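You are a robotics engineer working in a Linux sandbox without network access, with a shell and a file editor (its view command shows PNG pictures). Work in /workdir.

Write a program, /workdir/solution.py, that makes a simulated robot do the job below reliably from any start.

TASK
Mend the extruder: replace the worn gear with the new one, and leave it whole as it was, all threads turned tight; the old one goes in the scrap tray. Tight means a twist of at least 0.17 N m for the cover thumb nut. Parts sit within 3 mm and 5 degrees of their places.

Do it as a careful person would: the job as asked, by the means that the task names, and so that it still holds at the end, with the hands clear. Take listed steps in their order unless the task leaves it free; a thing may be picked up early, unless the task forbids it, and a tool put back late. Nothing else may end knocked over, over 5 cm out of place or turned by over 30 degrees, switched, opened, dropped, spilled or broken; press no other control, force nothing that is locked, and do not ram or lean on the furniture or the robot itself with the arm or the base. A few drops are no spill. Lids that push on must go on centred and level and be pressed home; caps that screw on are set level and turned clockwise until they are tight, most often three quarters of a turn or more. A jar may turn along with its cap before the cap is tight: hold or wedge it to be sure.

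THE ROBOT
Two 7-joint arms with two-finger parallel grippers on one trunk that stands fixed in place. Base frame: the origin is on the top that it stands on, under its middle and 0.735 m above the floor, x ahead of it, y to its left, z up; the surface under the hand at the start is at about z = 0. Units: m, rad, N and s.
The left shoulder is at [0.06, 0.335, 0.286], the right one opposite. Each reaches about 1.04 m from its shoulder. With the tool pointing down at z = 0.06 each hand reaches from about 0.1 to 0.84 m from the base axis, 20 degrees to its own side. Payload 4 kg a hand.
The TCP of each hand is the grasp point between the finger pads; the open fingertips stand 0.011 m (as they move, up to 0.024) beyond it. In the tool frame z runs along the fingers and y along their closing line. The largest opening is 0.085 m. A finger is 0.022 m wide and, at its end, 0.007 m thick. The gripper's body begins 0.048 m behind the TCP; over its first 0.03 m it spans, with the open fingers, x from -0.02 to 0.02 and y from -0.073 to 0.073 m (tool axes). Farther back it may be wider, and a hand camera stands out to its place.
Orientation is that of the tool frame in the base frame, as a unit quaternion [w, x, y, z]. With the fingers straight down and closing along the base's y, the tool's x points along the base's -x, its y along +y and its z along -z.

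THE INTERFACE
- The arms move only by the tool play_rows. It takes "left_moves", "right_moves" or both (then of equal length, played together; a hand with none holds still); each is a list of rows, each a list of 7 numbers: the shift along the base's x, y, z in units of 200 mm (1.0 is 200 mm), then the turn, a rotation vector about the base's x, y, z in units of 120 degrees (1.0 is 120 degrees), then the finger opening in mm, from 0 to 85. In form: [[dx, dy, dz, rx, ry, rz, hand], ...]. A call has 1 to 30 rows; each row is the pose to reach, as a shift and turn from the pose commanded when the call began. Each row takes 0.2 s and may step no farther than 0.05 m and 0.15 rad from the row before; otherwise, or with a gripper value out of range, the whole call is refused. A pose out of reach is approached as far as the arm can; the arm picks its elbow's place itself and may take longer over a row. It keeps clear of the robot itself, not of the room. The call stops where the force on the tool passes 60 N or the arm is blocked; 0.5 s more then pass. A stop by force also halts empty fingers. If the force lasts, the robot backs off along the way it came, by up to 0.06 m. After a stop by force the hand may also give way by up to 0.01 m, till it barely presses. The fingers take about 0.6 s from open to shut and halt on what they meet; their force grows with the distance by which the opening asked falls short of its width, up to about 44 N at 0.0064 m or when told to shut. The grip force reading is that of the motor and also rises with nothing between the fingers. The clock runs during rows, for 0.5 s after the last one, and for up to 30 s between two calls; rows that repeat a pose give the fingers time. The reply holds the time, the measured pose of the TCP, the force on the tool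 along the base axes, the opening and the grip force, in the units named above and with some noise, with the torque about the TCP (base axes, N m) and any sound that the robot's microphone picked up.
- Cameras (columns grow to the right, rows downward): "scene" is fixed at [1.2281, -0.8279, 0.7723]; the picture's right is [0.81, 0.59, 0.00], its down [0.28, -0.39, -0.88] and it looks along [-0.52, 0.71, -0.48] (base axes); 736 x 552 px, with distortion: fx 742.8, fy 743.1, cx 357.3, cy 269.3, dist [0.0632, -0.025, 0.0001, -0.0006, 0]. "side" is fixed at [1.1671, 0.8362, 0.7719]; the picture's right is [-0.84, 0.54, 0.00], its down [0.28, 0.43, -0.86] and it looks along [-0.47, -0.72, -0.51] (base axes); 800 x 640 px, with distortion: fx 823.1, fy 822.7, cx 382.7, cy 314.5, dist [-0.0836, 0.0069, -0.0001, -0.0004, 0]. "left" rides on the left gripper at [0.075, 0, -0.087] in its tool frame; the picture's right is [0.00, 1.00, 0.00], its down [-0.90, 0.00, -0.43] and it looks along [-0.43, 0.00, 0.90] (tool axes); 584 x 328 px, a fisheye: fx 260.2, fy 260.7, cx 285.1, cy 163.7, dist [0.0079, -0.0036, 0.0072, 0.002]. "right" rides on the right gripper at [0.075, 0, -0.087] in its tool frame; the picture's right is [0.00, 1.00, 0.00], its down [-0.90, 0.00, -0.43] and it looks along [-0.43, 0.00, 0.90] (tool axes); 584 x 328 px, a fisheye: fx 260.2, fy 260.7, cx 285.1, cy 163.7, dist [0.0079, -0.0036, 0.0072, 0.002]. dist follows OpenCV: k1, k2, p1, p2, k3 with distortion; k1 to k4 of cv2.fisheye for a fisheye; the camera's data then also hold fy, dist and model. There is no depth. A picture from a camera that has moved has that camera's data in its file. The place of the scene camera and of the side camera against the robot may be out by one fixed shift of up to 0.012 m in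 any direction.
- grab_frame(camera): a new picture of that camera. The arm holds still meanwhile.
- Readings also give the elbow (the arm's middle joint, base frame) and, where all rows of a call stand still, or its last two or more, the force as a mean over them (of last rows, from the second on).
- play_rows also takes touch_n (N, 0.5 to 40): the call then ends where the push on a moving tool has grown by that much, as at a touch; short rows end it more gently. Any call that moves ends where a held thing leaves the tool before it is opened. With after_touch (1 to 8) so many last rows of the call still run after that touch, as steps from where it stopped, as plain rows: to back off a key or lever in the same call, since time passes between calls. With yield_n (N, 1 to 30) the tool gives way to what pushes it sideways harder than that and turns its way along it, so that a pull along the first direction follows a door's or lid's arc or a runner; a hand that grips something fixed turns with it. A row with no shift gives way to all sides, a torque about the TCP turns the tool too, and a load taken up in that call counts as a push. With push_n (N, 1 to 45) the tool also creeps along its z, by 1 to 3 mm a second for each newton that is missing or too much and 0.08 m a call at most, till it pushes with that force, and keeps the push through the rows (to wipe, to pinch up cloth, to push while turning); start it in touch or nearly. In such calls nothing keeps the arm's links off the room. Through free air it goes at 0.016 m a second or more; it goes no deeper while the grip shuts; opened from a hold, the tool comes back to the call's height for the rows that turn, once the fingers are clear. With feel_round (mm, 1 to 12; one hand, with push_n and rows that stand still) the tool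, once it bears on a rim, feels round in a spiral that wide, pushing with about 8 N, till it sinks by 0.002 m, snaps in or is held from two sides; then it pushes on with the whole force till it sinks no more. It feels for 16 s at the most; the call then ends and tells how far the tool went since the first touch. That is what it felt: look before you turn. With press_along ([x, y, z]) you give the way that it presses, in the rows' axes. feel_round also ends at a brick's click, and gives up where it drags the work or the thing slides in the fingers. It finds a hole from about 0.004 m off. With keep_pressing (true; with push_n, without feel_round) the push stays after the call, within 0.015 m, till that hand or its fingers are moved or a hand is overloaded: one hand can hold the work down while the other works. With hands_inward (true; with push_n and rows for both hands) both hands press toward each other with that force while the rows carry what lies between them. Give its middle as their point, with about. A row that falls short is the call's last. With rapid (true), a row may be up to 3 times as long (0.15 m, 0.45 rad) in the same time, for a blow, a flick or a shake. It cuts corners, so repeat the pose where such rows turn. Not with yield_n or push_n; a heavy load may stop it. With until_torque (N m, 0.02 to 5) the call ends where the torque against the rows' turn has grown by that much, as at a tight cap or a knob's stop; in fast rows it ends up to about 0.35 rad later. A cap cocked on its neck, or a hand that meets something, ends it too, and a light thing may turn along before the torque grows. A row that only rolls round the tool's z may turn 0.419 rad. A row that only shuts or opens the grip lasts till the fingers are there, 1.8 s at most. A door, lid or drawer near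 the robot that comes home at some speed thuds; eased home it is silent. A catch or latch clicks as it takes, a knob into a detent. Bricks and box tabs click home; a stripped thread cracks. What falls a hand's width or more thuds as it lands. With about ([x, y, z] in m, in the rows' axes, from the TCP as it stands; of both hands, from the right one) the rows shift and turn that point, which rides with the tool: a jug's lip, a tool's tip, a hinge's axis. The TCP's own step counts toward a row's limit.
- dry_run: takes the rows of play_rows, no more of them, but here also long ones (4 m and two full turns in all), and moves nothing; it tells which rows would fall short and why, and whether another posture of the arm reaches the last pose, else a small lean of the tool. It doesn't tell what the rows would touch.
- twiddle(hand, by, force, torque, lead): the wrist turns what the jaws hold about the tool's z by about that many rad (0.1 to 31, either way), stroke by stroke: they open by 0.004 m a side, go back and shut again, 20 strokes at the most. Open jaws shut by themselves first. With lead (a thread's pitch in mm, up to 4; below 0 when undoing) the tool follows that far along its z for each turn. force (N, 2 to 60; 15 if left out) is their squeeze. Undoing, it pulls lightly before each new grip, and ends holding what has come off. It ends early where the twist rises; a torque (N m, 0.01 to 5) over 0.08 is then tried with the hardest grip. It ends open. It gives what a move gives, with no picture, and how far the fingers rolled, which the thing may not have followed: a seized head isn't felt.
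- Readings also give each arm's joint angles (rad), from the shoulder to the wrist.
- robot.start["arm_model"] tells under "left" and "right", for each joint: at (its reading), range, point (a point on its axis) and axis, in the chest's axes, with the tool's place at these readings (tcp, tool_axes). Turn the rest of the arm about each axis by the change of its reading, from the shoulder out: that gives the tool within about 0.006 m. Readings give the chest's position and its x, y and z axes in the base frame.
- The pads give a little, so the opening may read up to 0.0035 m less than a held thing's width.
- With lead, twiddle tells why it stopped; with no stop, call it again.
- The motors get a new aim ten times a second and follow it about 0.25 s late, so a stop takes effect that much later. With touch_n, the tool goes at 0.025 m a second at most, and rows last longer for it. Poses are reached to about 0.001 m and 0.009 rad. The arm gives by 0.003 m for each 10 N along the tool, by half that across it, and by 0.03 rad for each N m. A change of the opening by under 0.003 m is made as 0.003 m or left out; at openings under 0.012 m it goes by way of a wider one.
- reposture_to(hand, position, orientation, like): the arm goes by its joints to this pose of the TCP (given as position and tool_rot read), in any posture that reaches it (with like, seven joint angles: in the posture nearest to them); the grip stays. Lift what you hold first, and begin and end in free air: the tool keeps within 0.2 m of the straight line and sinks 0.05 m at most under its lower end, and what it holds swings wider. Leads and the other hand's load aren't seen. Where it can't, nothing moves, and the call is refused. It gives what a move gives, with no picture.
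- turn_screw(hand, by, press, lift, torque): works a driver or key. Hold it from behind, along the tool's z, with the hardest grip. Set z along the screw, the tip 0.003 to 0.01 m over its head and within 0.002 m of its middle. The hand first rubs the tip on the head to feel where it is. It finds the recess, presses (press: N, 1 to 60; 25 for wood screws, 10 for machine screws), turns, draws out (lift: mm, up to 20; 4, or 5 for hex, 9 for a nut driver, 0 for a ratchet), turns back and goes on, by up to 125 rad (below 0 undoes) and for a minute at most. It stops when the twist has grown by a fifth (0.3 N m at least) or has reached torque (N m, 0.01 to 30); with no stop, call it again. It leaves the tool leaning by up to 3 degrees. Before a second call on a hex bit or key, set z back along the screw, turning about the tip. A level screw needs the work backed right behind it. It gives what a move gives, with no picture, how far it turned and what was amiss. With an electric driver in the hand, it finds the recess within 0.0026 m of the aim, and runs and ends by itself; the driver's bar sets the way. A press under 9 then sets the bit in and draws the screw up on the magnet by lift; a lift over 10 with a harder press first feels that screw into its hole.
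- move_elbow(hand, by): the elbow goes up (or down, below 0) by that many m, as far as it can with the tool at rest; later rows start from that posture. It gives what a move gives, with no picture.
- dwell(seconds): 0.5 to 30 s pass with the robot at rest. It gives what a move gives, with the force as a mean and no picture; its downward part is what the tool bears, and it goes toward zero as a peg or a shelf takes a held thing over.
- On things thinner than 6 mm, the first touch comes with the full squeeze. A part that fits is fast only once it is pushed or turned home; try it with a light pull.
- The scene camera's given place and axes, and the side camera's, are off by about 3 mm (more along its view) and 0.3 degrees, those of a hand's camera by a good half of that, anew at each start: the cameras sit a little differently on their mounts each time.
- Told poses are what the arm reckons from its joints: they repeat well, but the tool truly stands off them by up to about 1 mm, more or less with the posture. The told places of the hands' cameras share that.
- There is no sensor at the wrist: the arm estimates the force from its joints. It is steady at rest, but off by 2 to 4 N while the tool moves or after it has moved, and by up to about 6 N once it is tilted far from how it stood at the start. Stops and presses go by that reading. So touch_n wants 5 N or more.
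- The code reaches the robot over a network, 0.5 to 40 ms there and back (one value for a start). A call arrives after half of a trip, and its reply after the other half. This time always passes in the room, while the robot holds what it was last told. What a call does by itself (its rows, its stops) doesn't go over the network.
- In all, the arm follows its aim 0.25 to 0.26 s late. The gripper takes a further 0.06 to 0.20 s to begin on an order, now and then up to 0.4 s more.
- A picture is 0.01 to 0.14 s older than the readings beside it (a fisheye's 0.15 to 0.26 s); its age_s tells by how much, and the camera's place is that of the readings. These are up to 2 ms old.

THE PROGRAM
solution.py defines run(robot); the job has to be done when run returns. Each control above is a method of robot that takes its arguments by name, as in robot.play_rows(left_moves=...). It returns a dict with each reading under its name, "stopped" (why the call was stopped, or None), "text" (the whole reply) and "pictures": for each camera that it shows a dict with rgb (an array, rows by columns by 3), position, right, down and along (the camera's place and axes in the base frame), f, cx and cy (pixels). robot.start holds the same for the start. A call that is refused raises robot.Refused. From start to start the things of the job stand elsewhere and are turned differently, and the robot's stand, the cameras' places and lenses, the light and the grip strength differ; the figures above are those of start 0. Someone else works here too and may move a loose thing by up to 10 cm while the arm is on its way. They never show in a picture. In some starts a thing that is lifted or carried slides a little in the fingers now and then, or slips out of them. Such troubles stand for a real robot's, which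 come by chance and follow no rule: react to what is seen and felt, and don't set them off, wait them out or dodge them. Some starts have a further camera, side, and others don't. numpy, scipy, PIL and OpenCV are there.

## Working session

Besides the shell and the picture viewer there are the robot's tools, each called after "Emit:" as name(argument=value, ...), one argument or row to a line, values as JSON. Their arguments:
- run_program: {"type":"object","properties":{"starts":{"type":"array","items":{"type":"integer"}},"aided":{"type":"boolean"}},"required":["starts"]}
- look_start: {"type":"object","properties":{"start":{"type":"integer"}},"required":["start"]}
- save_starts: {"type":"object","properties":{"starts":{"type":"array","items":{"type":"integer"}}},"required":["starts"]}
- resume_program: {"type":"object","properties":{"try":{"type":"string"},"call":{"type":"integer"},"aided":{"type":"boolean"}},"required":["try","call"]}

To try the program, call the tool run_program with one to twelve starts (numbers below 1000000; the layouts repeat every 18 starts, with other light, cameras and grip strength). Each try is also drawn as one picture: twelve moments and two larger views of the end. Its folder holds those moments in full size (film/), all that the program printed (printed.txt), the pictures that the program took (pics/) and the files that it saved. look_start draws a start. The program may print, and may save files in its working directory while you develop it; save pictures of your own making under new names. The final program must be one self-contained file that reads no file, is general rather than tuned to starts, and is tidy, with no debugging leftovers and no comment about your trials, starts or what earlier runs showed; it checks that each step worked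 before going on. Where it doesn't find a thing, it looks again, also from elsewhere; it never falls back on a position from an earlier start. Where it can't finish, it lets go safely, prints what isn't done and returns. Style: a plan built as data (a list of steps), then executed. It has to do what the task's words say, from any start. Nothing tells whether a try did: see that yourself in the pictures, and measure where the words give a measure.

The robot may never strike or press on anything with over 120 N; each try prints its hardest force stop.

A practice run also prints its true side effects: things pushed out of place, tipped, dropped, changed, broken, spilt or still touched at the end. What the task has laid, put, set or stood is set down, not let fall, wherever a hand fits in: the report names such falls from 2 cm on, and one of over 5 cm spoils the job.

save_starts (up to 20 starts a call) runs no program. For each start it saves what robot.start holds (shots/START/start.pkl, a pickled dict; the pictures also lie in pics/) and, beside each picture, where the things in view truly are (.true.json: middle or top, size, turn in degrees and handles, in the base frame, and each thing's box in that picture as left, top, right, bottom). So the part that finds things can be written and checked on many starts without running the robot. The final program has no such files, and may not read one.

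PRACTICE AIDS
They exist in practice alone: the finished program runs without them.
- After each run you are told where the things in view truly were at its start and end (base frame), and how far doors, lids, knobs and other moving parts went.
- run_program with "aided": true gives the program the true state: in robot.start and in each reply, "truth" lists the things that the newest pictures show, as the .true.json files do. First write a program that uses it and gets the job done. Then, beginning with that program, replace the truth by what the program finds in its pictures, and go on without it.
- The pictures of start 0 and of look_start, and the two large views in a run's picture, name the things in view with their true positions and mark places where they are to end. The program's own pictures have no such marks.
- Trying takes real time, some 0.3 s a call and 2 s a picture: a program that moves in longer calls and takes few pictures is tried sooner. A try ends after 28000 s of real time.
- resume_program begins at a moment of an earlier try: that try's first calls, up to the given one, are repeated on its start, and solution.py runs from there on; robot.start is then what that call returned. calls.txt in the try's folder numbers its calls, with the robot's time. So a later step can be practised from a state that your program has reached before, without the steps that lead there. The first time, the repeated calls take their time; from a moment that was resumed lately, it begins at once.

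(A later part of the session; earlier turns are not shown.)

```bash
cd /workdir; cat src/a_head* src/b_parts* src/c_view*
```

```text
"""Mend the extruder: strip it, scrap the worn gear, fit the new one and build it up again.

Every frame used here has z up. A part's frame lies in the middle of its underside. A hand's
frame lies at its TCP, with y along the closing line and the camera on its -x side. The
extruder's frame lies on the table under the gear shaft, with y along the cover and x along
the idler's handle.
"""
from dataclasses import dataclass
from itertools import islice

import cv2
import numpy as np
from scipy.ndimage import map_coordinates
from scipy.optimize import differential_evolution
from scipy.spatial.transform import Rotation

MM = 0.001
DEG = np.pi / 180
UP = np.array([0.0, 0.0, 1.0])


# ---------------------------------------------------------------- geometry

def turn(vector):
    return Rotation.from_rotvec(vector).as_matrix()


def wrap(angle, period=2 * np.pi):
    return (angle + period / 2) % period - period / 2


@dataclass
class Pose:
    p: np.ndarray
    R: np.ndarray

    def __matmul__(self, other):
        return Pose(self.place(other.p), self.R @ other.R)

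    def place(self, points):
        return points @ self.R.T + self.p

    def inverse(self):
        return Pose(-self.R.T @ self.p, self.R.T)

    def raised(self, height):
        return Pose(self.p + height * UP, self.R)

    def at_height(self, z):
        return self.raised(z - self.p[2])

    def levelled(self):
        return upright(*self.p, self.yaw)

    def apart(self, other):
        """The level distance to another pose."""
        return np.hypot(*(self.p - other.p)[:2])

    @property
    def yaw(self):
        return np.arctan2(self.R[1, 0] - self.R[0, 1], self.R[0, 0] + self.R[1, 1])

    @property
    def tilt(self):
        return np.arccos(np.clip(self.R[2, 2], -1, 1))


def upright(x=0.0, y=0.0, z=0.0, yaw=0.0):
    return Pose(np.array([x, y, z], float), turn(yaw * UP))


@dataclass
class Rim:
    """An upright wall of a part, as points with normals that lead out of the material."""
    points: np.ndarray
    normals: np.ndarray
    low: float
    high: float


def round_rim(radius, low, high, at=(0, 0), hole=False):
    """A circle, given in mm."""
    count = 4 * int(np.clip(radius, 6, 12))
    angles = (np.arange(count) + 0.5) * 2 * np.pi / count
    normals = np.c_[np.cos(angles), np.sin(angles)]
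    return Rim((at + radius * normals) * MM, -normals if hole else normals, low * MM, high * MM)


def straight_rim(sides, low, high):
    """Sides (x0, y0, x1, y1) that have the material on their left, given in mm."""
    points, normals = [], []
    for side in np.array(sides, float):
        along = side[2:] - side[:2]
        length = np.hypot(*along)
        count = int(np.ceil(length / 3))
        points += [side[:2] + along * (i + 0.5) / count for i in range(count)]
        normals += [[along[1] / length, -along[0] / length]] * count
    return Rim(np.array(points) * MM, np.array(normals), low * MM, high * MM)


def box_rim(half_x, half_y, corner, low, high):
    """A rectangle with round corners, given in mm."""
    x, y = half_x - corner, half_y - corner
    sides = straight_rim([(half_x, -y, half_x, y), (x, half_y, -x, half_y),
                          (-half_x, y, -half_x, -y), (-x, -half_y, x, -half_y)], low, high)
    arcs = round_rim(corner, low, high)
    corners = arcs.points + np.sign(arcs.normals) * [x * MM, y * MM]
    return Rim(np.r_[sides.points, corners], np.r_[sides.normals, arcs.normals],
               sides.low, sides.high)

# ---------------------------------------------------------------- the things of the job

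WIDEST = 85 * MM


@dataclass(eq=False)
class Grasp:
    """A way to hold a part: the hand's pose in the part's frame and the width between the pads."""
    hand: Pose
    width: float

    @property
    def opening(self):
        return min(self.width + 14 * MM, WIDEST)


def grasp_at(x, y, z, width, yaw=-90):
    """A grasp, given in mm and degrees."""
    return Grasp(upright(x * MM, y * MM, z * MM, yaw * DEG), width * MM)


@dataclass(eq=False)
class Kind:
    """What a thing looks like and how it is held."""
    outline: Rim
    details: list               # the rims by which its pose is measured
    height: float
    hue: float = None           # None for dark things
    saturation: tuple = (0.3, 1.0)
    period: float = 0.0         # the turn after which it looks the same, 0 if round
    teeth: int = 0
    grasps: tuple = ()          # the one for fitting it, then others for getting it out of a corner
    lead_in: float = 0.0        # how far it slides down its shaft, pins or studs

    @property
    def turns(self):
        """The turns about its axis that make no difference."""
        step = 2 * np.pi / self.teeth if self.teeth else self.period or 15 * DEG
        return [upright(yaw=yaw) for yaw in np.arange(0, 2 * np.pi - 1e-6, step)]


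def gear_kind(hue, saturation):
    hub = [round_rim(7.7, 25, 25), round_rim(4.46, 25, 25, hole=True)]
    return Kind(round_rim(19, 0, 8), hub, 25 * MM, hue, saturation, teeth=20,
                grasps=(grasp_at(0, 0, 34.5, 16),), lead_in=37 * MM)


NEW_GEAR = gear_kind(43 * DEG, (0.5, 1.0))
WORN_GEAR = gear_kind(26 * DEG, (0.15, 0.5))
NUT = Kind(round_rim(12.2, 0, 14), [round_rim(11.9, 0.5, 14), round_rim(3, 14, 14)], 14 * MM,
           grasps=(grasp_at(0, 0, 25.5, 24.6),), lead_in=7 * MM)
BEARING = Kind(round_rim(13, 0, 9), [round_rim(12.5, 9, 9), round_rim(6.2, 9, 9, hole=True)],
               9 * MM, grasps=(grasp_at(0, 0, 24.5, 28),), lead_in=13 * MM)
COVER_RIMS = [box_rim(24, 62, 11, 0, 6), round_rim(14.4, 0, 6, hole=True),
              round_rim(7.9, 0, 6, (0, -30.9), hole=True),
              round_rim(7.9, 0, 6, (0, 30.9), hole=True)]
COVER = Kind(COVER_RIMS[0], COVER_RIMS, 6 * MM, 182 * DEG, period=np.pi, lead_in=14 * MM,
             grasps=(grasp_at(0, 0, 16.5, 48), grasp_at(0, 38, 16.5, 48),
                     grasp_at(16.6, 0, 24, 14.7)))
IDLER_RIMS = [straight_rim([(-27, -6, -6, -6), (6, -6, 26, -6), (27, -4, 46, -4), (46, -3, 46, 3),
                            (46, 4, 27, 4), (26, 6, -27, 6), (-27, 5, -27, -5)], 0, 11),
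              round_rim(3, 11, 11, (-21, 0), hole=True), round_rim(3, 11, 11, (21, 0), hole=True)]
IDLER = Kind(IDLER_RIMS[0], IDLER_RIMS, 11 * MM, 2 * DEG, period=2 * np.pi, lead_in=15 * MM,
             grasps=(grasp_at(9.5, 0, 16.5, 73), grasp_at(20, 0, 26, 12, yaw=0),
                     grasp_at(-20, 0, 26, 12, yaw=0)))
TRAY_RIM = box_rim(50, 42.5, 6, 0, 24)
TRAY = Kind(TRAY_RIM, [TRAY_RIM], 24 * MM, 2 * DEG, period=np.pi)
TRAY_FLOOR = 4 * MM
PITCH = 1 * MM
STUD_TIP = 5.7 * MM     # how far above its seat a nut rests before the thread takes it


@dataclass(eq=False)
class Thing:
    """A thing of the job, and what is known of it."""
    name: str
    kind: Kind
    seat: Pose = None           # its place in the extruder's frame
    seated: bool = False
    pose: Pose = None           # where it was last seen or left, in the base frame
    lost: bool = False          # it has to be looked for, near that pose first
    undone: float = 0.0         # of a nut: how far it has been turned back, at most


def job_things():
    return {thing.name: thing for thing in [
        Thing("first nut", NUT, upright(0, -0.052, 0.101), seated=True),
        Thing("second nut", NUT, upright(0, 0.052, 0.101), seated=True),
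        Thing("cover", COVER, upright(0, 0, 0.095), seated=True),
        Thing("bearing", BEARING, upright(0, 0, 0.094), seated=True),
        Thing("idler", IDLER, upright(0, 0.0263, 0.080), seated=True),
        Thing("worn gear", WORN_GEAR, upright(0, 0, 0.069), seated=True),
        Thing("new gear", NEW_GEAR, upright(0, 0, 0.069)),
        Thing("tray", TRAY)]}


def box_distance(points, half):
    """The level distance of points from a centred box, below 0 inside it."""
    outside = np.abs(points[..., :2]) - half
    return np.linalg.norm(np.maximum(outside, 0), axis=-1) + np.minimum(outside.max(axis=-1), 0)


@dataclass
class Block:
    """The room that something takes up: an upright box with its pose in the middle of its top."""
    pose: Pose
    half: tuple
    corner: float = 0.0
    hollow: bool = False

    def distance(self, points):
        local = self.pose.inverse().place(points)
        gap = box_distance(local, np.subtract(self.half, self.corner)) - self.corner
        if self.hollow:
            gap = np.maximum(gap, -gap - 3 * MM)
        return np.where(local[..., 2] < 4 * MM, gap, 1.0)


def block_of(kind, pose):
    low, high = kind.outline.points.min(axis=0), kind.outline.points.max(axis=0)
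    return Block(pose.levelled() @ upright(*(low + high) / 2, kind.height), (high - low) / 2,
                 0 if kind.period else high[0], kind is TRAY)


def clearance(points, blocks):
    """For each row of points, the least level distance to the blocks that are as high."""
    return np.min([np.ones(points.shape[:-1])] + [block.distance(points) for block in blocks],
                  axis=(0, -1))


# The service board and what is fixed to it, in the extruder's frame: the extruder's foot, its
# body and the idler's handle, the two rails of the cover's rest and a peg.
BOARD_TOP = 0.011
BOARD_HALF = np.array([0.15, 0.30])
FIXTURES = [Block(upright(0, 0, 0.020), (0.042, 0.072)),
            Block(upright(0, 0, 0.110), (0.028, 0.066)),
            Block(upright(0.037, 0.026, 0.091), (0.010, 0.004)),
            Block(upright(-0.108, -0.117, 0.020), (0.014, 0.004)),
            Block(upright(-0.108, -0.199, 0.020), (0.014, 0.004)),
            Block(upright(-0.031, -0.124, 0.040), (0.007, 0.007))]
COVER_REST = upright(-0.108, -0.158, 0.020)

# ---------------------------------------------------------------- seeing

def ramp(value, zero, one):
    return np.clip((value - zero) / (one - zero), 0, 1)


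class View:
    """One picture, and the finding of known things in it."""

    def __init__(self, picture, white=1.0, shift=0.0):
        self.data = picture
        self.rgb = picture["rgb"].astype(np.float32) / np.float32(white)
        self.position = np.array(picture["position"]) + shift
        self.axes = np.stack([picture["right"], picture["down"], picture["along"]], axis=1)

    def pixels(self, points):
        x, y, z = np.moveaxis((points - self.position) @ self.axes, -1, 0)
        k = self.data["dist"]
        if self.data["model"] == "fisheye":
            radius = np.hypot(x, y) + 1e-9
            angle = np.arctan2(radius, z)
            scale = angle * np.polyval([k[3], k[2], k[1], k[0], 1], angle ** 2) / radius
            u, v = x * scale, y * scale
        else:
            x, y = x / z, y / z
            r2 = x * x + y * y
            scale = np.polyval([k[4], k[1], k[0], 1], np.minimum(r2, 1))
            u = x * scale + 2 * k[2] * x * y + k[3] * (r2 + 2 * x * x)
            v = y * scale + 2 * k[3] * x * y + k[2] * (r2 + 2 * y * y)
        return self.data["f"] * u + self.data["cx"], self.data["fy"] * v + self.data["cy"]

    def sample(self, image, points):
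        u, v = self.pixels(points)
        return map_coordinates(image, [v, u], order=1, cval=0.0)

    def grey_of(self, points):
        """The colour in which this camera shows the grey surface at these points."""
        colours = np.stack([self.sample(self.rgb[..., i], points) for i in range(3)], axis=1)
        top = colours.max(axis=1)
        plain = (top > 0) & (top - colours.min(axis=1) < 0.25 * top)
        colours, top = colours[plain], top[plain]
        return np.median(colours[top >= np.median(top)], axis=0) if len(top) > 10 else None

    def cues(self, kind):
        """Two images: how like the thing each pixel is, and a linear one for exact edges."""
        red, green, blue = np.moveaxis(self.rgb, -1, 0)
        bright = self.rgb.max(axis=-1)
        if kind.hue is None:    # unlike a shadow, a dark part is less blue than the board
            warmth = cv2.GaussianBlur(np.log((red + 0.02) / (blue + 0.02)), (0, 0), 1.2)
            like = ramp(bright, 1.25, 0.9) * ramp(warmth, 0.02, 0.07) * ramp(warmth, 0.3, 0.2)
            return like, np.clip(1 - bright, -0.2, 1)
        chroma = (red - (green + blue) / 2 + 0.866j * (green - blue)) * np.exp(-1j * kind.hue)
        saturation = np.abs(chroma) / (bright + 0.05 * bright.mean())
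        low, high = kind.saturation
        not_too_vivid = ramp(saturation, high + 0.1, high)
        like = ramp(np.abs(np.angle(chroma)), 20 * DEG, 12 * DEG)
        like *= ramp(saturation, 0.7 * low, 1.2 * low) * not_too_vivid
        return like, np.maximum(chroma.real - 0.6 * np.abs(chroma.imag), 0) * not_too_vivid

    def wall_seen(self, rim, pose):
        """How wide the wall looks at each point of a rim; below 0 where it faces away."""
        eye = pose.inverse().place(self.position)
        return ((eye[:2] - rim.points) * rim.normals).sum(axis=1) / eye[2] * (rim.high - rim.low)

    def outline_pairs(self, kind, pose):
        """Points just inside the thing's outline, and their partners just outside it."""
        rim = kind.outline
        gap = (5 if kind.teeth else 2.5) * MM
        blur = 4 * np.linalg.norm(pose.p - self.position) / self.data["f"]
        outer_z = np.where(self.wall_seen(rim, pose) > 0, rim.low, rim.high)
        return (np.c_[rim.points - gap * rim.normals, np.full(len(outer_z), rim.high)],
                np.c_[rim.points + max(gap, blur) * rim.normals, outer_z])

    def edge_pairs(self, kind, pose):
        """Close pairs of points that straddle each visible edge of the thing."""
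        inner, outer = [], []
        for rim in kind.details:
            wall = self.wall_seen(rim, pose)
            wide = wall > 3 * MM
            for z, seen in ((rim.high, wide | (wall < 0.3 * MM)), (rim.low, wide)):
                points, normals = rim.points[seen], rim.normals[seen]
                for gap in (0.4 * MM, 1.0 * MM):
                    inner.append(np.c_[points - gap * normals, np.full(len(points), z)])
                    outer.append(np.c_[points + gap * normals, np.full(len(points), z)])
        return np.concatenate(inner), np.concatenate(outer)

    def match(self, kind, pose):
        """How well the thing's outline stands out at this pose, nearly all the way round."""
        like = self.cues(kind)[0]
        inner, outer = (self.sample(like, pose.place(p)) for p in self.outline_pairs(kind, pose))
        return np.percentile(inner - outer, 30)

    def fit(self, kind, guess, leeway, axes=np.eye(3)):
        """The best pose within leeway (x, y, z, then turns about them) of the guess."""
        image = self.cues(kind)[1]
        pairs = np.stack(self.edge_pairs(kind, guess)) @ guess.R.T
        free = np.flatnonzero(leeway)

        def spread(values):
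            change = np.zeros((values.shape[1], 6))
            change[:, free] = values.T * np.array(leeway)[free]
            return guess.p + change[:, :3] @ axes.T, turn(change[:, 3:] @ axes.T)

        def cost(values):
            places, turns = spread(values)
            points = pairs[:, None] @ turns.transpose(0, 2, 1) + places[:, None]
            inner, outer = self.sample(image, points)
            return -np.maximum(inner - outer, 0).mean(axis=1) * (1 - 0.02 * (values ** 2).sum(axis=0))

        best = differential_evolution(cost, [(-1, 1)] * len(free), popsize=12, maxiter=80,
                                      tol=5e-4, recombination=0.9, seed=0, polish=False,
                                      x0=np.zeros(len(free)), vectorized=True,
                                      updating="deferred")
        places, turns = spread(best.x[:, None])
        pose = Pose(places[0], turns[0] @ guess.R)
        return pose @ upright(yaw=self.tooth_angle(kind, pose)) if kind.teeth else pose

    def tooth_angle(self, kind, pose):
        """The turn from the x axis of a gear's pose to its nearest tooth."""
        angles = np.arange(360) * DEG
        ring = np.c_[np.cos(angles), np.sin(angles), np.zeros(360)] * 19.5 * MM + 2.5 * MM * UP
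        like = self.sample(self.cues(kind)[1], pose.place(ring))
        return np.angle(like @ np.exp(1j * kind.teeth * angles)) / kind.teeth

    def candidates(self, kind, centre, reach):
        """Rough poses of the thing, upright at the height of centre and within reach of it."""
        cell = 2 * MM
        rim, like = kind.outline, self.cues(kind)[0]
        size = int(np.hypot(*rim.points.T).max() / cell) + 6
        half = (np.array(reach) / cell).astype(int) + size
        grid = np.moveaxis(np.mgrid[-half[0]:half[0] + 1, -half[1]:half[1] + 1], 0, -1) * cell
        planes = [np.dstack([grid, np.full(grid.shape[:2], z)]) for z in (rim.low, rim.high)]
        planes = planes[1:] if kind is BEARING else planes
        plan = np.min([self.sample(like, centre.place(plane)) for plane in planes], axis=0)
        yaws = np.arange(-0.5 * kind.period, 0.5 * kind.period, 7.5 * DEG) if kind.period else [0]
        scores = []
        for yaw in yaws:
            kernel = np.zeros((2 * size + 1, 2 * size + 1), np.float32)
            for gap in (-4 * MM, -2.5 * MM, 3 * MM, 5 * MM):
                points = (rim.points + gap * rim.normals) @ turn(yaw * UP)[:2, :2].T
                cells = np.round(points / cell).astype(int) + size
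                np.add.at(kernel, tuple(cells.T), -np.sign(gap) / (2 * len(points)))
            scores.append(cv2.filter2D(plan, -1, kernel)[size:-size, size:-size])
        score, which = np.max(scores, axis=0), np.argmax(scores, axis=0)
        peaks = np.argwhere(score >= np.maximum(cv2.dilate(score, np.ones((11, 11))), 0.25))
        peaks = peaks[np.argsort(-score[tuple(peaks.T)])]
        return [centre @ upright(*grid[i + size, j + size], 0, yaws[which[i, j]]) for i, j in peaks]

    def find(self, kind, centre, reach, possible=lambda pose: True):
        """The possible pose near centre at which the thing is seen most clearly, or None."""
        rough = filter(possible, self.candidates(kind, centre, reach))
        leeway = [5 * MM, 5 * MM, 0, 0, 0, 6 * DEG if kind.period else 0]
        poses = [self.fit(kind, pose, leeway) for pose in islice(rough, 4)]
        best = max(poses, key=lambda pose: self.match(kind, pose), default=None)
        return best if best is not None and self.match(kind, best) > 0.5 else None

    def clear_of_fingers(self, pose):
        """Whether a hand camera shows this place above the dark fingers."""
        return self.pixels(pose.p)[1] < self.data["cy"] + 0.04 * self.data["fy"]
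```

```bash
cd /workdir; cat src/d_arm*
```

```text
# ---------------------------------------------------------------- moving

class Setback(Exception):
    """A step did not work out and has to be tried again."""


FINGERS_DOWN = np.diag([-1.0, 1.0, -1.0])
TRAVEL_HEIGHT = 0.168
WAITING_HEIGHT = 0.35
REACH = 0.675
WRIST_RANGE = 2.55
ELBOW_UP = [0.0, 0.2, 0.0, 1.6, 0.0, 1.3, 1.5]      # joint angles that are far from all limits


def finger_length(opening):
    """How far the fingertips stand below the TCP."""
    return 23.4 * MM - 12.4 * MM * ((opening - 12 * MM) / (73 * MM)) ** 2


def gripper_shape(opening):
    """Points on the underside of the fingers, links, body and camera, and on its line of sight."""
    half, tips = opening / 2, -finger_length(opening) - 2 * MM
    sides = [(0.011, half, tips), (0.011, half + 0.013, tips), (0.014, half + 0.022, 0.005),
             (0.020, half + 0.032, 0.028), (0.030, 0.030, 0.080), (0.065, 0.020, 0.078)]
    points = [(x * i, y * j, z) for x, y, z in sides for i in (-1, 0, 1) for j in (-1, 1)]
    camera = [(-0.097, -0.02, 0.080), (-0.097, 0.02, 0.080), (-0.025, 0, 0.03), (-0.04, 0, 0.06)]
    return np.array(points + camera)


class Arm:
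    """One arm, moved by absolute poses of its hand."""

    def __init__(self, robot, side, readings):
        self.robot, self.side, self.readings = robot, side, readings
        model = readings["arm_model"][side]
        self.shoulder = np.add(readings["chest position"], model["point"][1])
        self.wrist_sense = -np.sign(np.dot(model["axis"][6], model["tool_axes"][2]))
        self.easy_yaw = np.sign(self.shoulder[1]) * 90 * DEG    # the camera toward the other arm
        self.camera_shift = np.zeros(3)
        self.cramped = False    # a joint has come to its end
        self.held = None        # the thing in the fingers
        self.grasp = None       # how it was taken
        self.grip = None        # its pose in the hand's frame
        self.jaws = min(self.opening, WIDEST)
        self.aim, self.landings = self.pose, 1

    @property
    def pose(self):
        w, x, y, z = self.readings[self.side + "_tool_rot"]
        return Pose(np.array(self.readings[self.side + "_position"]),
                    Rotation.from_quat([x, y, z, w]).as_matrix() @ FINGERS_DOWN)

    @property
    def opening(self):
        return self.readings[self.side + "_opening"]

    @property
    def wrist(self):
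        """The last joint's angle, counted anticlockwise from above."""
        return self.wrist_sense * self.readings[self.side + "_joint angles"][6]

    @property
    def waiting_pose(self):
        return upright(0.43, 1.1 * self.shoulder[1], WAITING_HEIGHT, self.easy_yaw)

    def stretch(self, pose):
        return np.hypot(*(pose.p - self.shoulder)[:2])

    def within(self, reach, pose):
        """The pose, drawn in toward the shoulder if it lies farther out than that."""
        excess = max(1 - reach / self.stretch(pose), 0)
        return Pose(pose.p - (pose.p - self.shoulder) * [excess, excess, 0], pose.R)

    def wrist_for(self, pose):
        """About where the wrist would stand with the hand at this pose."""
        here, there = self.aim.p - self.shoulder, pose.p - self.shoulder
        swing = np.arctan2(there[1], there[0]) - np.arctan2(here[1], here[0])
        return wrap(self.wrist + pose.yaw - self.aim.yaw - swing)

    def strain(self, pose):
        """How awkward this pose of the hand is."""
        return abs(wrap(pose.yaw - self.easy_yaw)) + 10 * max(abs(self.wrist_for(pose)) - 2.3, 0)

    def call(self, control, **arguments):
        reply = getattr(self.robot, control)(**arguments)
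        self.readings.update(reply)
        return reply

    def play(self, steps, **options):
        """Plays rows of (shift, rotation vector, opening) and returns why they stopped."""
        rows = [[*map(float, shift / 0.2), *map(float, spin / (120 * DEG)), float(jaws / MM)]
                for shift, spin, jaws in steps]
        reply = self.call("play_rows", **{self.side + "_moves": rows}, **options)
        shift, spin, self.jaws = steps[-1]
        fell_short = "out of reach" in reply["text"]
        if reply["stopped"] and "touch_n" in options and not spin.any():
            part = (self.pose.p - self.aim.p) @ shift / (shift @ shift)
            self.aim = Pose(self.aim.p + part * shift, self.aim.R)
        elif reply["stopped"] or fell_short:
            self.aim, self.landings = self.pose, 1
        else:
            self.aim = Pose(self.aim.p + shift, turn(spin) @ self.aim.R)
        if self.held and self.opening < 0.6 * self.grasp.width:
            thing, self.held = self.held, None
            thing.pose, thing.seated, thing.lost = self.pose @ self.grip, False, True
            raise Setback(f"the {thing.name} slipped out of the fingers")
        if fell_short:
            self.cramped = True
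            raise Setback(f"the {self.side} hand could not reach its aim")
        return reply["stopped"]

    def move(self, target, step=0.04, **options):
        """A straight move that ends at rest. Returns why it stopped early, if it did."""
        while True:
            shift = target.p - self.aim.p
            spin = Rotation.from_matrix(target.R @ self.aim.R.T).as_rotvec()
            if "touch_n" in options and np.linalg.norm(spin) < 0.01:
                spin = np.zeros(3)
            count = int(np.ceil(max(np.linalg.norm(shift) / step, np.linalg.norm(spin) / 0.14, 1)))
            parts = [min(i / count, 1) for i in range(1, min(count + 1, 30) + 1)]
            stopped = self.play([(shift * t, spin * t, self.jaws) for t in parts], **options)
            if stopped or parts[-1] == 1:
                return stopped

    def glide(self, target):
        """A move through free air. Each landing tells a little better where the arm aims."""
        if self.move(target):
            raise Setback(f"the {self.side} hand met something on its way")
        error = self.pose.p - self.aim.p
        self.landings = 1 if np.linalg.norm(error) > 2 * MM else min(self.landings + 1, 4)
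        spin = Rotation.from_matrix(self.pose.R @ self.aim.R.T).as_rotvec()
        self.aim = Pose(self.aim.p + error / self.landings, turn(spin / self.landings) @ self.aim.R)

    def roll(self, angle, jaws=None, at=None, **options):
        """Sets the fingers, rights the hand at a place close by, then rolls it about its axis."""
        jaws = self.jaws if jaws is None else jaws
        hand = self.aim if at is None else upright(*at.p, self.aim.yaw)
        count, still = int(np.ceil(abs(angle) / 0.4)), np.zeros(3)
        if at is not None:
            self.jaws = jaws
            self.play([(still, still, jaws)])
            self.move(hand)
        steps = [(still, hand.R[:, 2] * angle * i / max(count, 1), jaws) for i in range(count + 1)]
        return self.play(steps, **options)

    def set_jaws(self, opening):
        self.play([(np.zeros(3), np.zeros(3), opening)] * 2)

    def close_on(self, grasp):
        """Shuts the fingers and tells whether they found what the grasp is meant for."""
        self.set_jaws(0)
        return abs(self.opening - grasp.width) < 2.5 * MM

    def let_go(self):
        self.held = None
        self.set_jaws(self.grasp.opening)

    def rise(self, height=TRAVEL_HEIGHT):
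        if self.aim.p[2] < height - 2 * MM:
            self.glide(self.aim.levelled().at_height(height))

    def travel(self, target, jaws=None):
        """Up, across and down to the target, turning the way that the wrist allows."""
        far = self.aim.apart(target) > 8 * MM or abs(wrap(target.yaw - self.aim.yaw)) > 15 * DEG
        if far:
            self.rise()
        self.jaws = self.jaws if jaws is None else jaws
        if far:
            roll = self.wrist_for(target) - self.wrist
            if abs(roll) > 1.2 and self.roll(roll):
                raise Setback(f"the {self.side} hand met something on its way")
            if target.p[2] < TRAVEL_HEIGHT - 2 * MM:
                self.glide(target.at_height(TRAVEL_HEIGHT))
        self.glide(target)

    def stand_by(self):
        if self.aim.apart(self.waiting_pose) > 0.02:
            self.travel(self.waiting_pose)

    def unwind(self):
        """Goes to the waiting pose by the joints, into a posture that leaves them all room."""
        if self.aim.p[2] < (0.25 if self.cramped else WAITING_HEIGHT - 0.02):
            self.rise()
            self.glide(self.within(0.58, self.aim.levelled()).at_height(WAITING_HEIGHT))
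        self.cramped = False
        x, y, z, w = Rotation.from_matrix(self.waiting_pose.R @ FINGERS_DOWN).as_quat().tolist()
        try:
            self.call("reposture_to", hand=self.side, position=self.waiting_pose.p.tolist(),
                      orientation=[w, x, y, z], like=ELBOW_UP)
            self.aim, self.landings = self.pose, 1
        except self.robot.Refused:
            self.stand_by()

    def feel_down(self, target, beyond, force, gently_from=10 * MM):
        """Sinks to the target or a little beyond, by touch. Returns how far above it that ended."""
        for _ in range(3):
            before, stopped = self.pose.p[2], None
            if before - target.p[2] > gently_from + 5 * MM:
                stopped = self.move(target.raised(gently_from), 5 * MM, touch_n=force)
            if not stopped and self.aim.p[2] - target.p[2] + beyond > 0.1 * MM:
                stopped = self.move(target.raised(-beyond), 2 * MM, touch_n=force)
            if not stopped or self.pose.p[2] - target.p[2] < 2 * MM or before - self.pose.p[2] < MM:
                break
        return self.pose.p[2] - target.p[2]

    def relax(self):
        """Takes the sideways strain off something that the fingers hold in its seat."""
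        strain = (self.pose.p - self.aim.p) * [1, 1, 0]
        if np.linalg.norm(strain) > 0.5 * MM:
            self.move(Pose(self.aim.p + 1.3 * strain, self.aim.R))

    def tug(self):
        """Pulls lightly on the nut in the fingers and tells whether it came along."""
        start, height = self.aim, self.pose.p[2]
        self.move(start.raised(5 * MM), 2.5 * MM)
        if self.pose.p[2] - height > 3.6 * MM:
            return True
        self.move(start, 5 * MM)
        return False

    def twiddle(self, angle, torque):
        """Screws on in short strokes. Returns how far, and whether that torque was reached."""
        reply = self.call("twiddle", hand=self.side, by=angle, force=20, torque=torque,
                          lead=PITCH / MM)
        self.aim, self.landings, self.jaws = self.pose, 1, self.opening
        return abs(reply["fingers rolled"]), "torque asked" in (reply["stopped"] or "")
```

```bash
cd /workdir; cat src/e_job*
```

```text
# ---------------------------------------------------------------- the job

HOVER = 45 * MM
CLOSE_HEIGHT = 0.152
STROKE = 2 * WRIST_RANGE
TIGHT = 0.25            # N m, with a margin over the 0.17 asked for


class Job:
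    def __init__(self, robot):
        self.start_pictures = robot.start["pictures"]
        readings = dict(robot.start)
        self.right, self.left = Arm(robot, "right", readings), Arm(robot, "left", readings)
        self.arms = {"right": self.right, "left": self.left}
        self.things = job_things()
        self.frame = None       # the extruder's pose
        self.white = {}         # how each camera shows the grey board
        self.taken = []         # places on the board that turned out not to be free

    # -- the room on the board

    def set_frame(self, frame):
        self.frame = frame
        for thing in self.things.values():
            if thing.seated:
                thing.pose = frame @ thing.seat

    def off_board(self, pose):
        return box_distance(self.frame.inverse().place(pose.p), BOARD_HALF)

    def in_tray(self, pose, margin=0.0):
        tray = self.things["tray"].pose
        half = TRAY.outline.points.max(axis=0)
        return tray is not None and box_distance(tray.inverse().place(pose.p), half) < -margin

    def floor_under(self, pose):
        """The height at which a thing would stand here."""
        return BOARD_TOP * (self.off_board(pose) < 0) + TRAY_FLOOR * self.in_tray(pose)

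    def loose_blocks(self, thing):
        return [block_of(other.kind, other.pose) for other in self.things.values()
                if other is not thing and other.pose and not other.seated and not other.lost]

    def blocks(self, thing):
        """All that may be in this thing's way."""
        fixed = [Block(self.frame @ block.pose, block.half) for block in FIXTURES]
        return fixed + self.loose_blocks(thing)

    def free_place(self, arm, next_arm):
        """A near, clear place for what the arm holds, from which the next arm can take it."""
        thing, kind = arm.held, arm.held.kind
        blocks, rest = self.blocks(thing) + self.taken, self.frame @ COVER_REST
        outline = np.c_[kind.outline.points, np.zeros(len(kind.outline.points))][::2]
        if kind is COVER:
            for place in (rest, rest @ upright(0, -15 * MM)):
                if (clearance(place.raised(COVER.height).place(outline), blocks) > 8 * MM
                        and next_arm.stretch(place) < REACH):
                    return place
        blocks.append(block_of(COVER, rest))
        yaw = min((0, np.pi) if kind is IDLER else (0,),
                  key=lambda yaw: arm.strain(self.frame @ upright(yaw=yaw) @ arm.grip.inverse()))
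        limit = BOARD_HALF - np.abs(kind.outline.points).max(axis=0) - 10 * MM
        places = [self.frame @ upright(x, y, BOARD_TOP, yaw)
                  for x in np.arange(-limit[0], limit[0], 0.01)
                  for y in np.arange(-limit[1], limit[1], 0.01)]
        places = [place for place in places if not self.in_tray(place)
                  and max(arm.stretch(place), next_arm.stretch(place)) < REACH - 10 * MM]
        grasp = kind.grasps[0]
        gripper = grasp.hand.place(gripper_shape(grasp.opening))
        room, hand_room = (clearance(np.array([place.place(shape) for place in places]), blocks)
                           for shape in (outline, gripper))
        start = arm.aim.at_height(BOARD_TOP)
        ways = np.linspace([start.p] * len(places), [place.p for place in places], 12, axis=1)
        costs = ([place.apart(start) for place in places]
                 - 30 * (np.minimum(room, 30 * MM) + np.minimum(hand_room, 15 * MM))
                 - 2 * np.minimum(clearance(ways, self.loose_blocks(thing)), 40 * MM))
        return places[np.argmin(costs)]

    def hand_poses(self, arm, kind, pose, *grips):
        """The poses of the hand that go with the part at this pose, the easiest first."""
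        return sorted((pose @ turned @ grip.inverse() for grip in grips for turned in kind.turns),
                      key=arm.strain)

    def roomiest(self, arm, thing, hands, opening):
        """The first of these poses that leaves the gripper room, and how much room that is."""
        hands = [hand for hand in hands if abs(arm.wrist_for(hand)) < 2.4] or hands
        shape = gripper_shape(opening)
        room = clearance(np.array([hand.place(shape) for hand in hands]), self.blocks(thing))
        best = np.argmax(np.minimum(room, 12 * MM))
        return hands[best], room[best]

    def best_grasp(self, arm, thing):
        """The grasp and the hand's pose for a loose thing: the fitting one, if there is room."""
        options = []
        for grasp in thing.kind.grasps:
            grips = [(grasp.hand @ upright(yaw=yaw)).inverse() for yaw in (0, np.pi)]
            hands = self.hand_poses(arm, thing.kind, thing.pose.levelled(), *grips)
            options.append((grasp, *self.roomiest(arm, thing, hands, grasp.opening)))
        return max(options, key=lambda option: min(option[2], 3 * MM))

    # -- looking

    def view_of(self, camera, picture):
        if self.frame and camera not in self.white:
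            grid = np.mgrid[-1:1:15j, -1:1:30j].reshape(2, -1).T * (BOARD_HALF - 10 * MM)
            grey = View(picture).grey_of(self.frame.place(np.c_[grid, [BOARD_TOP] * len(grid)]))
            if grey is not None:
                self.white[camera] = grey
        arm = self.arms.get(camera)
        return View(picture, self.white.get(camera, np.median(picture["rgb"])),
                    arm.pose.R @ arm.camera_shift if arm else 0.0)

    def look(self, camera):
        picture = self.right.call("grab_frame", camera=camera)["pictures"][camera]
        return self.view_of(camera, picture)

    def fixed_views(self):
        for arm in self.arms.values():
            arm.stand_by()
        yield from (self.look(camera) for camera in self.start_pictures if camera not in self.arms)

    def look_down_on(self, arm, place, height, twist=0.0):
        """A picture from a hand that is as nearly over the place as it reaches."""
        hand = upright(*place.p[:2], height, arm.easy_yaw + twist) @ upright(20 * MM)
        hand = arm.within(REACH - 15 * MM, hand)
        wrist = arm.wrist_for(hand)
        self.clear_way_for(arm)
        arm.travel(hand @ upright(yaw=np.clip(wrist, -2.2, 2.2) - wrist))
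        return self.look(arm.side)

    def spot(self, view, thing, centre, reach):
        """Notes the thing's pose if the view shows it within reach of centre."""
        kind, blocks = thing.kind, self.blocks(thing)

        def possible(pose):
            points = pose.p[None]
            if self.off_board(pose) > (0 if kind is WORN_GEAR else 0.04):   # it looks like wood
                return False
            if kind.hue is None and not view.clear_of_fingers(pose):
                return False
            if kind.hue is None and max(reach) > 0.03:
                points = np.r_[points, np.linspace(pose.raised(kind.height).p, view.position, 60)]
            return kind is TRAY or clearance(points, blocks) > 4 * MM

        seen = view.find(kind, centre, reach, possible)
        if seen is None:
            return False
        if kind is COVER:
            seen = view.fit(COVER, seen, [6 * MM, 6 * MM, 11 * MM, 7 * DEG, 0, 2 * DEG], seen.R)
        elif kind is not TRAY:
            seen = seen.at_height(self.floor_under(seen))
        thing.pose, thing.lost = seen, False
        return True

    def search(self, thing):
        """Looks for a loose thing from one viewpoint after another."""
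        def views():
            if thing.kind in (NEW_GEAR, TRAY):
                yield from self.fixed_views()
            near = [thing.pose] if thing.pose else []
            corners = [self.frame @ upright(x, y) for y in (-0.15, 0.15) for x in (-0.07, 0.07)]
            for places in (near, corners):
                for twist in (0, -90 * DEG, 180 * DEG):
                    for place in places:
                        yield self.look_down_on(self.arm_for(place), place, 0.2, twist)

        thing.lost = True
        for view in views():
            if self.spot(view, thing, self.frame.raised(BOARD_TOP), BOARD_HALF + 0.03):
                return
        raise Setback(f"the {thing.name} is nowhere to be seen")

    def follow(self, thing, view):
        """Finds a loose thing again, in this view if it can. Tells whether it was where expected."""
        before = thing.pose.levelled()
        if not any(self.spot(view, thing, before, (reach, reach)) for reach in (0.02, 0.11)):
            self.search(thing)
        return thing.pose.apart(before) < 3 * MM

    def grip_seen(self, arm, view, depth):
        """The held part's pose in the hand, no farther than depth above or below the last."""
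        kind, hand = arm.held.kind, arm.pose
        turns = [0, 5 * DEG, 6 * DEG] if kind.period else [0, 0, 0]
        seen = view.fit(kind, hand @ arm.grip, [8 * MM, 4 * MM, depth] + turns, hand.R)
        return hand.inverse() @ seen

    def check_grip(self, arm):
        """Measures the part in the fingers anew; of a coloured one that has slid, the depth too."""
        view = self.look(arm.side)
        grip = self.grip_seen(arm, view, 0)
        if arm.held.kind.hue is not None and grip.apart(arm.grip) > 0.8 * MM:
            grip = self.grip_seen(arm, view, 6 * MM)
        arm.grip = grip

    # -- handling

    def arm_for(self, pose, wished=None):
        """The wished arm or the right one if it reaches this pose well, else the nearer one."""
        arm = wished or self.right
        if arm.stretch(pose) < REACH:
            return arm
        return min(self.arms.values(), key=lambda arm: arm.stretch(pose))

    def clear_way_for(self, arm):
        (self.left if arm is self.right else self.right).stand_by()

    def hover_over(self, thing, wished):
        """Follows a loose thing till it lies at rest under a hand; tells how to grasp it."""
        if thing.lost:
            self.search(thing)
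        for _ in range(8):
            arm, before = self.arm_for(thing.pose, wished), thing.pose.levelled()
            self.clear_way_for(arm)
            grasp, hand, room = self.best_grasp(arm, thing)
            arm.travel(hand.raised(HOVER) if room > 0 else hand.at_height(TRAVEL_HEIGHT), grasp.opening)
            if self.follow(thing, self.look(arm.side)):
                if room < -3 * MM:
                    raise Setback(f"there is no room for the fingers round the {thing.name}")
                return arm, grasp, thing.pose.levelled() @ before.inverse() @ hand
        raise Setback(f"the {thing.name} does not keep still")

    def take_loose(self, thing, wished):
        arm, grasp, hand = self.hover_over(thing, wished)
        lowest = self.floor_under(hand) + finger_length(grasp.width) + MM
        hand = hand.at_height(max(hand.p[2], lowest))
        self.clear_way_for(arm)
        arm.travel(hand.raised(HOVER), grasp.opening)
        if arm.feel_down(hand, 0, 7, gently_from=0) > 3 * MM:
            raise Setback(f"the fingers came down on something beside the {thing.name}")
        if not arm.close_on(grasp):
            raise Setback(f"the fingers did not get hold of the {thing.name}")
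        if thing.kind is NUT:   # its ribs make it tip as the fingers shut; the board levels it
            arm.move(hand.raised(-12 * MM), 2 * MM)
        arm.held, arm.grasp, arm.grip = thing, grasp, arm.pose.inverse() @ thing.pose
        arm.glide(hand.raised(30 * MM))
        arm.grip = self.grip_seen(arm, self.look(arm.side), 0)
        arm.rise()

    def take_seated(self, thing):
        arm, kind, grasp = self.right, thing.kind, thing.kind.grasps[0]
        self.clear_way_for(arm)
        hand = self.hand_poses(arm, kind, thing.pose, grasp.hand.inverse())[0]
        arm.travel(hand.raised(30 * MM), grasp.opening)
        if kind is NUT:
            self.unscrew(thing, hand)
        else:
            arm.feel_down(hand, 0, 8, gently_from=0)
            self.close_on_seated(thing)
            arm.relax()
        arm.held, arm.grasp, arm.grip = thing, grasp, grasp.hand.inverse()
        for _ in range(3):
            if not arm.move(arm.aim.at_height(hand.p[2] + kind.lead_in + 5 * MM), 4 * MM, touch_n=20):
                thing.seated = False
                return arm.rise()
            arm.relax()
        arm.held = None
        raise Setback(f"the {thing.name} sticks in its seat")

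    def close_on_seated(self, thing):
        if not self.right.close_on(thing.kind.grasps[0]):
            thing.seated, thing.lost, thing.pose = False, True, None
            raise Setback(f"the {thing.name} is not in its seat")

    def take(self, thing, arm):
        """Gets the thing into this hand, held for fitting, by way of the board if need be."""
        for _ in range(3):
            if thing.seated:
                self.take_seated(thing)
            elif not (self.left.held or self.right.held):
                self.take_loose(thing, arm)
            holder = self.left if self.left.held else self.right
            if holder is arm and arm.grasp is thing.kind.grasps[0]:
                return
            self.set_down(holder, self.free_place(holder, arm))
        raise Setback(f"the {arm.side} hand does not get a proper hold of the {thing.name}")

    def set_down(self, arm, place):
        thing = arm.held
        self.clear_way_for(arm)
        hands = self.hand_poses(arm, thing.kind, place, arm.grip)
        hand = self.roomiest(arm, thing, hands, arm.grasp.opening)[0].levelled()
        arm.travel(hand.raised(40 * MM))
        if arm.feel_down(hand, 12 * MM, 6) > 12 * MM:
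            self.taken.append(block_of(thing.kind, place.raised(25 * MM)))
            raise Setback(f"something is in the way of the {thing.name}")
        thing.pose = (arm.pose @ arm.grip).at_height(place.p[2])
        arm.let_go()
        arm.glide(hand.raised(HOVER))
        self.follow(thing, self.look(arm.side))

    def park(self, arm):
        self.set_down(arm, self.free_place(arm, arm))

    def line_up(self, thing, change):
        """Holds the part just over its seat, by what the camera shows of it in the fingers."""
        arm, kind, seat = self.right, thing.kind, self.frame @ thing.seat

        def seated_hand():
            if kind.period or kind.teeth:
                return self.hand_poses(arm, kind, seat, arm.grip)[0]
            hand = upright(yaw=arm.easy_yaw - 90 * DEG * (kind is NUT))
            return Pose(seat.p - hand.place(arm.grip.p), hand.R)

        self.clear_way_for(arm)
        arm.travel(seated_hand().levelled().at_height(TRAVEL_HEIGHT))
        self.check_grip(arm)
        hand = seated_hand() @ change
        arm.glide(hand.raised(kind.lead_in + 4 * MM))
        return hand

    def insert(self, thing, goes_in):
        """Tries the part in its seat, a little differently each time, and lets go once it is in."""
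        arm, kind = self.right, thing.kind
        self.take(thing, arm)
        half_tooth = np.pi / kind.teeth if kind.teeth else 0
        for change in (upright(), upright(yaw=half_tooth), upright(2.5 * MM), upright(-2.5 * MM)):
            hand = self.line_up(thing, change)
            if goes_in(hand):
                thing.seated, thing.pose = True, self.frame @ thing.seat
                return arm.let_go()
            arm.move(arm.aim.at_height(hand.p[2] + kind.lead_in + 4 * MM), 4 * MM)
        self.park(arm)
        if self.things["cover"].seated:
            self.check_cover()
        raise Setback(f"the {thing.name} did not go into its seat")

    # -- the thumb nuts

    def unscrew(self, nut, hand):
        """Turns the nut back, stroke by stroke, till it comes along with a light pull."""
        arm, opening = self.right, NUT.grasps[0].opening - 5 * MM
        arm.roll(-WRIST_RANGE - arm.wrist)
        arm.feel_down(upright(*hand.p, arm.aim.yaw), 0, 8, gently_from=0)
        for _ in range(14):
            self.close_on_seated(nut)
            arm.roll(STROKE)
            nut.undone += STROKE
            if arm.tug():
                return
            risen = min(nut.undone / (2 * np.pi) * PITCH, NUT.lead_in - MM)
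            arm.roll(-STROKE, opening, at=hand.raised(risen))
        raise Setback(f"the {nut.name} does not come undone")

    def catch_thread(self, hand):
        """Sets the nut on its stud and gives it a short turn. Tells whether the thread holds it."""
        arm, believed = self.right, self.right.grip
        arm.feel_down(hand.raised(STUD_TIP), 5 * MM, 6)
        arm.relax()
        arm.move(arm.aim.at_height(arm.pose.p[2] - 2 * MM), MM)
        slid = arm.pose.p[2] - hand.p[2] - STUD_TIP
        if abs(slid) > 1.2 * MM:
            arm.grip = believed.raised(-np.clip(slid, -3.5 * MM, 3.5 * MM))
        self.check_grip(arm)
        if arm.grip.apart(believed) > 1.5 * MM:     # off its stud, it must not be turned
            return False
        axis = upright(*believed.p)
        arm.move(arm.aim @ axis @ upright(yaw=-60 * DEG) @ axis.inverse())
        arm.move(arm.aim.at_height(arm.pose.p[2]))
        return not arm.tug()

    def screw_down(self, nut, hand):
        """Long strokes run the nut down; short ones that measure the twist make it tight."""
        arm, opening, resisted = self.right, NUT.grasps[0].opening - 5 * MM, False
        for _ in range(30):
            if nut.undone > 0 and not resisted:
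                arm.roll(WRIST_RANGE - arm.wrist, opening, at=hand)
                self.close_on_seated(nut)
                start = arm.pose.yaw
                stopped = arm.roll(-STROKE, until_torque=TIGHT)
                nut.undone -= (start + 0.3 - arm.pose.yaw) % (2 * np.pi) - 0.3
                if not stopped:
                    continue
            arm.roll(1.0 - arm.wrist, opening, at=hand)
            rolled, resisted = arm.twiddle(3.0, TIGHT)
            nut.undone -= rolled
            if resisted and rolled < 0.4:
                return
        raise Setback(f"the {nut.name} does not come tight")

    # -- the steps of the plan

    def spread_arms(self):
        for arm in self.arms.values():
            arm.unwind()

    def find_extruder(self):
        arm = self.right

        def views():
            yield from self.fixed_views()
            for y in (-0.25, -0.05, 0.1):
                yield self.look_down_on(arm, upright(0.53, y), 0.3)

        height = self.things["cover"].seat.p[2]
        for view in views():
            rough = view.find(COVER, upright(0.55, 0, height), (0.25, 0.4))
            if rough:
                close = self.look_down_on(arm, rough, TRAVEL_HEIGHT)
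                cover = close.find(COVER, rough, (0.03, 0.03))
                if cover:
                    return self.measure_extruder(cover)
        raise Setback("the extruder is nowhere to be seen")

    def measure_extruder(self, cover):
        """Views from several turns of the wrist give both its pose and the camera's true place."""
        arm = self.right
        arm.camera_shift = np.zeros(3)
        arm.glide(upright(*cover.p[:2], CLOSE_HEIGHT, arm.easy_yaw))
        views, hands, covers = [], [], []
        for quarter in (0, -1, -2):
            arm.roll(wrap(arm.easy_yaw + quarter * np.pi / 2 - arm.aim.yaw))
            arm.glide(arm.aim)
            views.append(self.look("right"))
            hands.append(arm.pose)
            covers.append(views[-1].fit(COVER, cover, [8 * MM, 8 * MM, 8 * MM, 0, 0, 3 * DEG]))
            if views[-1].match(COVER, covers[-1]) < 0.3:
                raise Setback("the extruder's cover is not seen clearly")
        system = np.concatenate([np.c_[np.eye(2), -hand.R[:2, :2]] for hand in hands])
        seen = np.array([pose.p for pose in covers])
        shift = np.linalg.lstsq(system, seen[:, :2].ravel(), rcond=None)[0][2:]
        arm.camera_shift = np.r_[shift, cover.p[2] - seen[:, 2].mean()]
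        centre = covers[0].p + hands[0].R @ arm.camera_shift
        frames = [upright(*centre[:2], 0, covers[0].yaw + yaw) for yaw in (0, np.pi)]
        handle = self.things["idler"].seat.place(np.array([[0.039, 0, IDLER.height]]))
        self.set_frame(max(frames, key=lambda frame: sum(
            view.sample(view.cues(IDLER)[0], frame.place(handle))[0] for view in views)))
        for camera, picture in self.start_pictures.items():
            self.view_of(camera, picture)

    def check_cover(self):
        """The cover lies flat only if all under it is home. It also shows if the body has crept."""
        cover = self.things["cover"].pose
        self.right.travel(upright(*cover.p[:2], CLOSE_HEIGHT, self.right.easy_yaw), WIDEST)
        view = self.look("right")
        seen = view.find(COVER, cover, (0.02, 0.02))
        lifted = seen and view.fit(COVER, seen, [5 * MM, 5 * MM, 8 * MM, 0, 0, 2 * DEG])
        if seen is None or abs(lifted.p[2] - cover.p[2]) > 2.5 * MM:
            raise Setback("the cover does not lie in its place")
        self.set_frame(seen.at_height(0))
        return view

    def inspect(self):
        view = self.check_cover()
        for thing in self.things.values():
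            if thing.kind is NUT and view.match(NUT, thing.pose) < 0.3:
                raise Setback(f"the {thing.name} is not seen in its seat")

    def remove(self, thing):
        if thing.seated or self.right.held:
            self.take(thing, self.right)
            self.park(self.right)
        else:
            self.search(thing)

    def scrap(self, gear):
        tray = self.things["tray"]
        for _ in range(6):
            arm = self.arm_for(tray.pose)
            self.take(gear, arm)
            if self.follow(tray, self.look_down_on(arm, tray.pose, 0.19)):
                break
        else:
            raise Setback("the tray does not keep still")
        self.set_down(arm, tray.pose.raised(TRAY_FLOOR))
        self.follow(tray, self.look_down_on(arm, tray.pose, 0.19))
        if not self.in_tray(gear.pose, 15 * MM):
            raise Setback("the worn gear is not in the tray")

    def install(self, thing):
        arm, kind = self.right, thing.kind
        self.insert(thing, lambda hand: arm.feel_down(hand, 5 * MM, 8, kind.lead_in) < 4 * MM)
        arm.move(arm.aim.raised(35 * MM), 10 * MM)
        if kind is COVER:
            self.check_cover()
        elif kind.hue is not None:
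            view = self.look_down_on(arm, thing.pose, TRAVEL_HEIGHT)
            seen = view.fit(kind, thing.pose, [2 * MM, 2 * MM, 0, 0, 0, 2 * DEG * bool(kind.period)])
            if view.match(kind, seen) < 0.4:
                raise Setback(f"the {thing.name} is not seen in its seat")

    def start_thread(self, nut):
        self.insert(nut, self.catch_thread)

    def tighten(self, nut):
        arm, grasp = self.right, NUT.grasps[0]
        if arm.held or not nut.seated:
            self.start_thread(nut)
        hand = upright(*(nut.pose @ grasp.hand).p, arm.aim.yaw).raised(MM)
        if arm.aim.apart(hand) > 8 * MM:
            arm.travel(hand.raised(30 * MM), grasp.opening)
        arm.feel_down(hand, 0, 8, gently_from=0)
        self.screw_down(nut, hand)
        arm.rise()
        if nut.undone > 2.5 * STROKE:
            nut.undone = 0.0
            self.take(nut, arm)
            raise Setback(f"the {nut.name} went tight before it was down")

    # -- between the steps

    def recover(self):
        """Frees the hands of whatever they have not got hold of, and lifts them."""
        for arm in self.arms.values():
            if arm.held is None and arm.jaws == 0:
                arm.set_jaws(np.clip(arm.opening + 12 * MM, 30 * MM, WIDEST))
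            if arm.cramped:
                arm.unwind()
            arm.rise()
        for thing in self.things.values():
            if thing.lost and thing.pose and thing.seat:
                seat = self.frame @ thing.seat
                if thing.pose.apart(seat) < 10 * MM:    # it may have dropped back into its seat
                    thing.seated, thing.lost, thing.pose = True, False, seat

    def withdraw(self):
        for arm in self.arms.values():
            if arm.held:
                self.park(arm)
        for arm in self.arms.values():
            arm.stand_by()


PLAN = [
    (Job.spread_arms, None),
    (Job.find_extruder, None),
    (Job.search, "new gear"),
    (Job.search, "tray"),
    (Job.remove, "first nut"),
    (Job.check_cover, None),
    (Job.remove, "second nut"),
    (Job.check_cover, None),
    (Job.remove, "cover"),
    (Job.remove, "bearing"),
    (Job.remove, "idler"),
    (Job.scrap, "worn gear"),
    (Job.install, "new gear"),
    (Job.install, "idler"),
    (Job.install, "bearing"),
    (Job.install, "cover"),
    (Job.start_thread, "first nut"),
    (Job.tighten, "first nut"),
    (Job.check_cover, None),
    (Job.start_thread, "second nut"),
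    (Job.tighten, "second nut"),
    (Job.inspect, None),
]
TRIES = 7


def describe(step):
    action, name = step
    return f"{action.__name__.replace('_', ' ')} {name or ''}".strip()


def carry_out(job, step, troubles):
    action, name = step
    for attempt in range(TRIES):
        try:
            if attempt:
                job.recover()
            action(job, *[job.things[name]] if name else [])
            return True
        except troubles as trouble:
            print(f"{describe(step)}: {trouble}")
    return False


def run(robot):
    job = Job(robot)
    troubles = (Setback, robot.Refused)
    left_to_do = list(PLAN)
    while left_to_do and carry_out(job, left_to_do[0], troubles):
        left_to_do.pop(0)
    carry_out(job, (Job.recover, None), troubles)
    carry_out(job, (Job.withdraw, None), troubles)
    print("Not done: " + ", ".join(map(describe, left_to_do)) if left_to_do else
          "The extruder is whole again with its new gear, and the worn gear is in the tray.")
```

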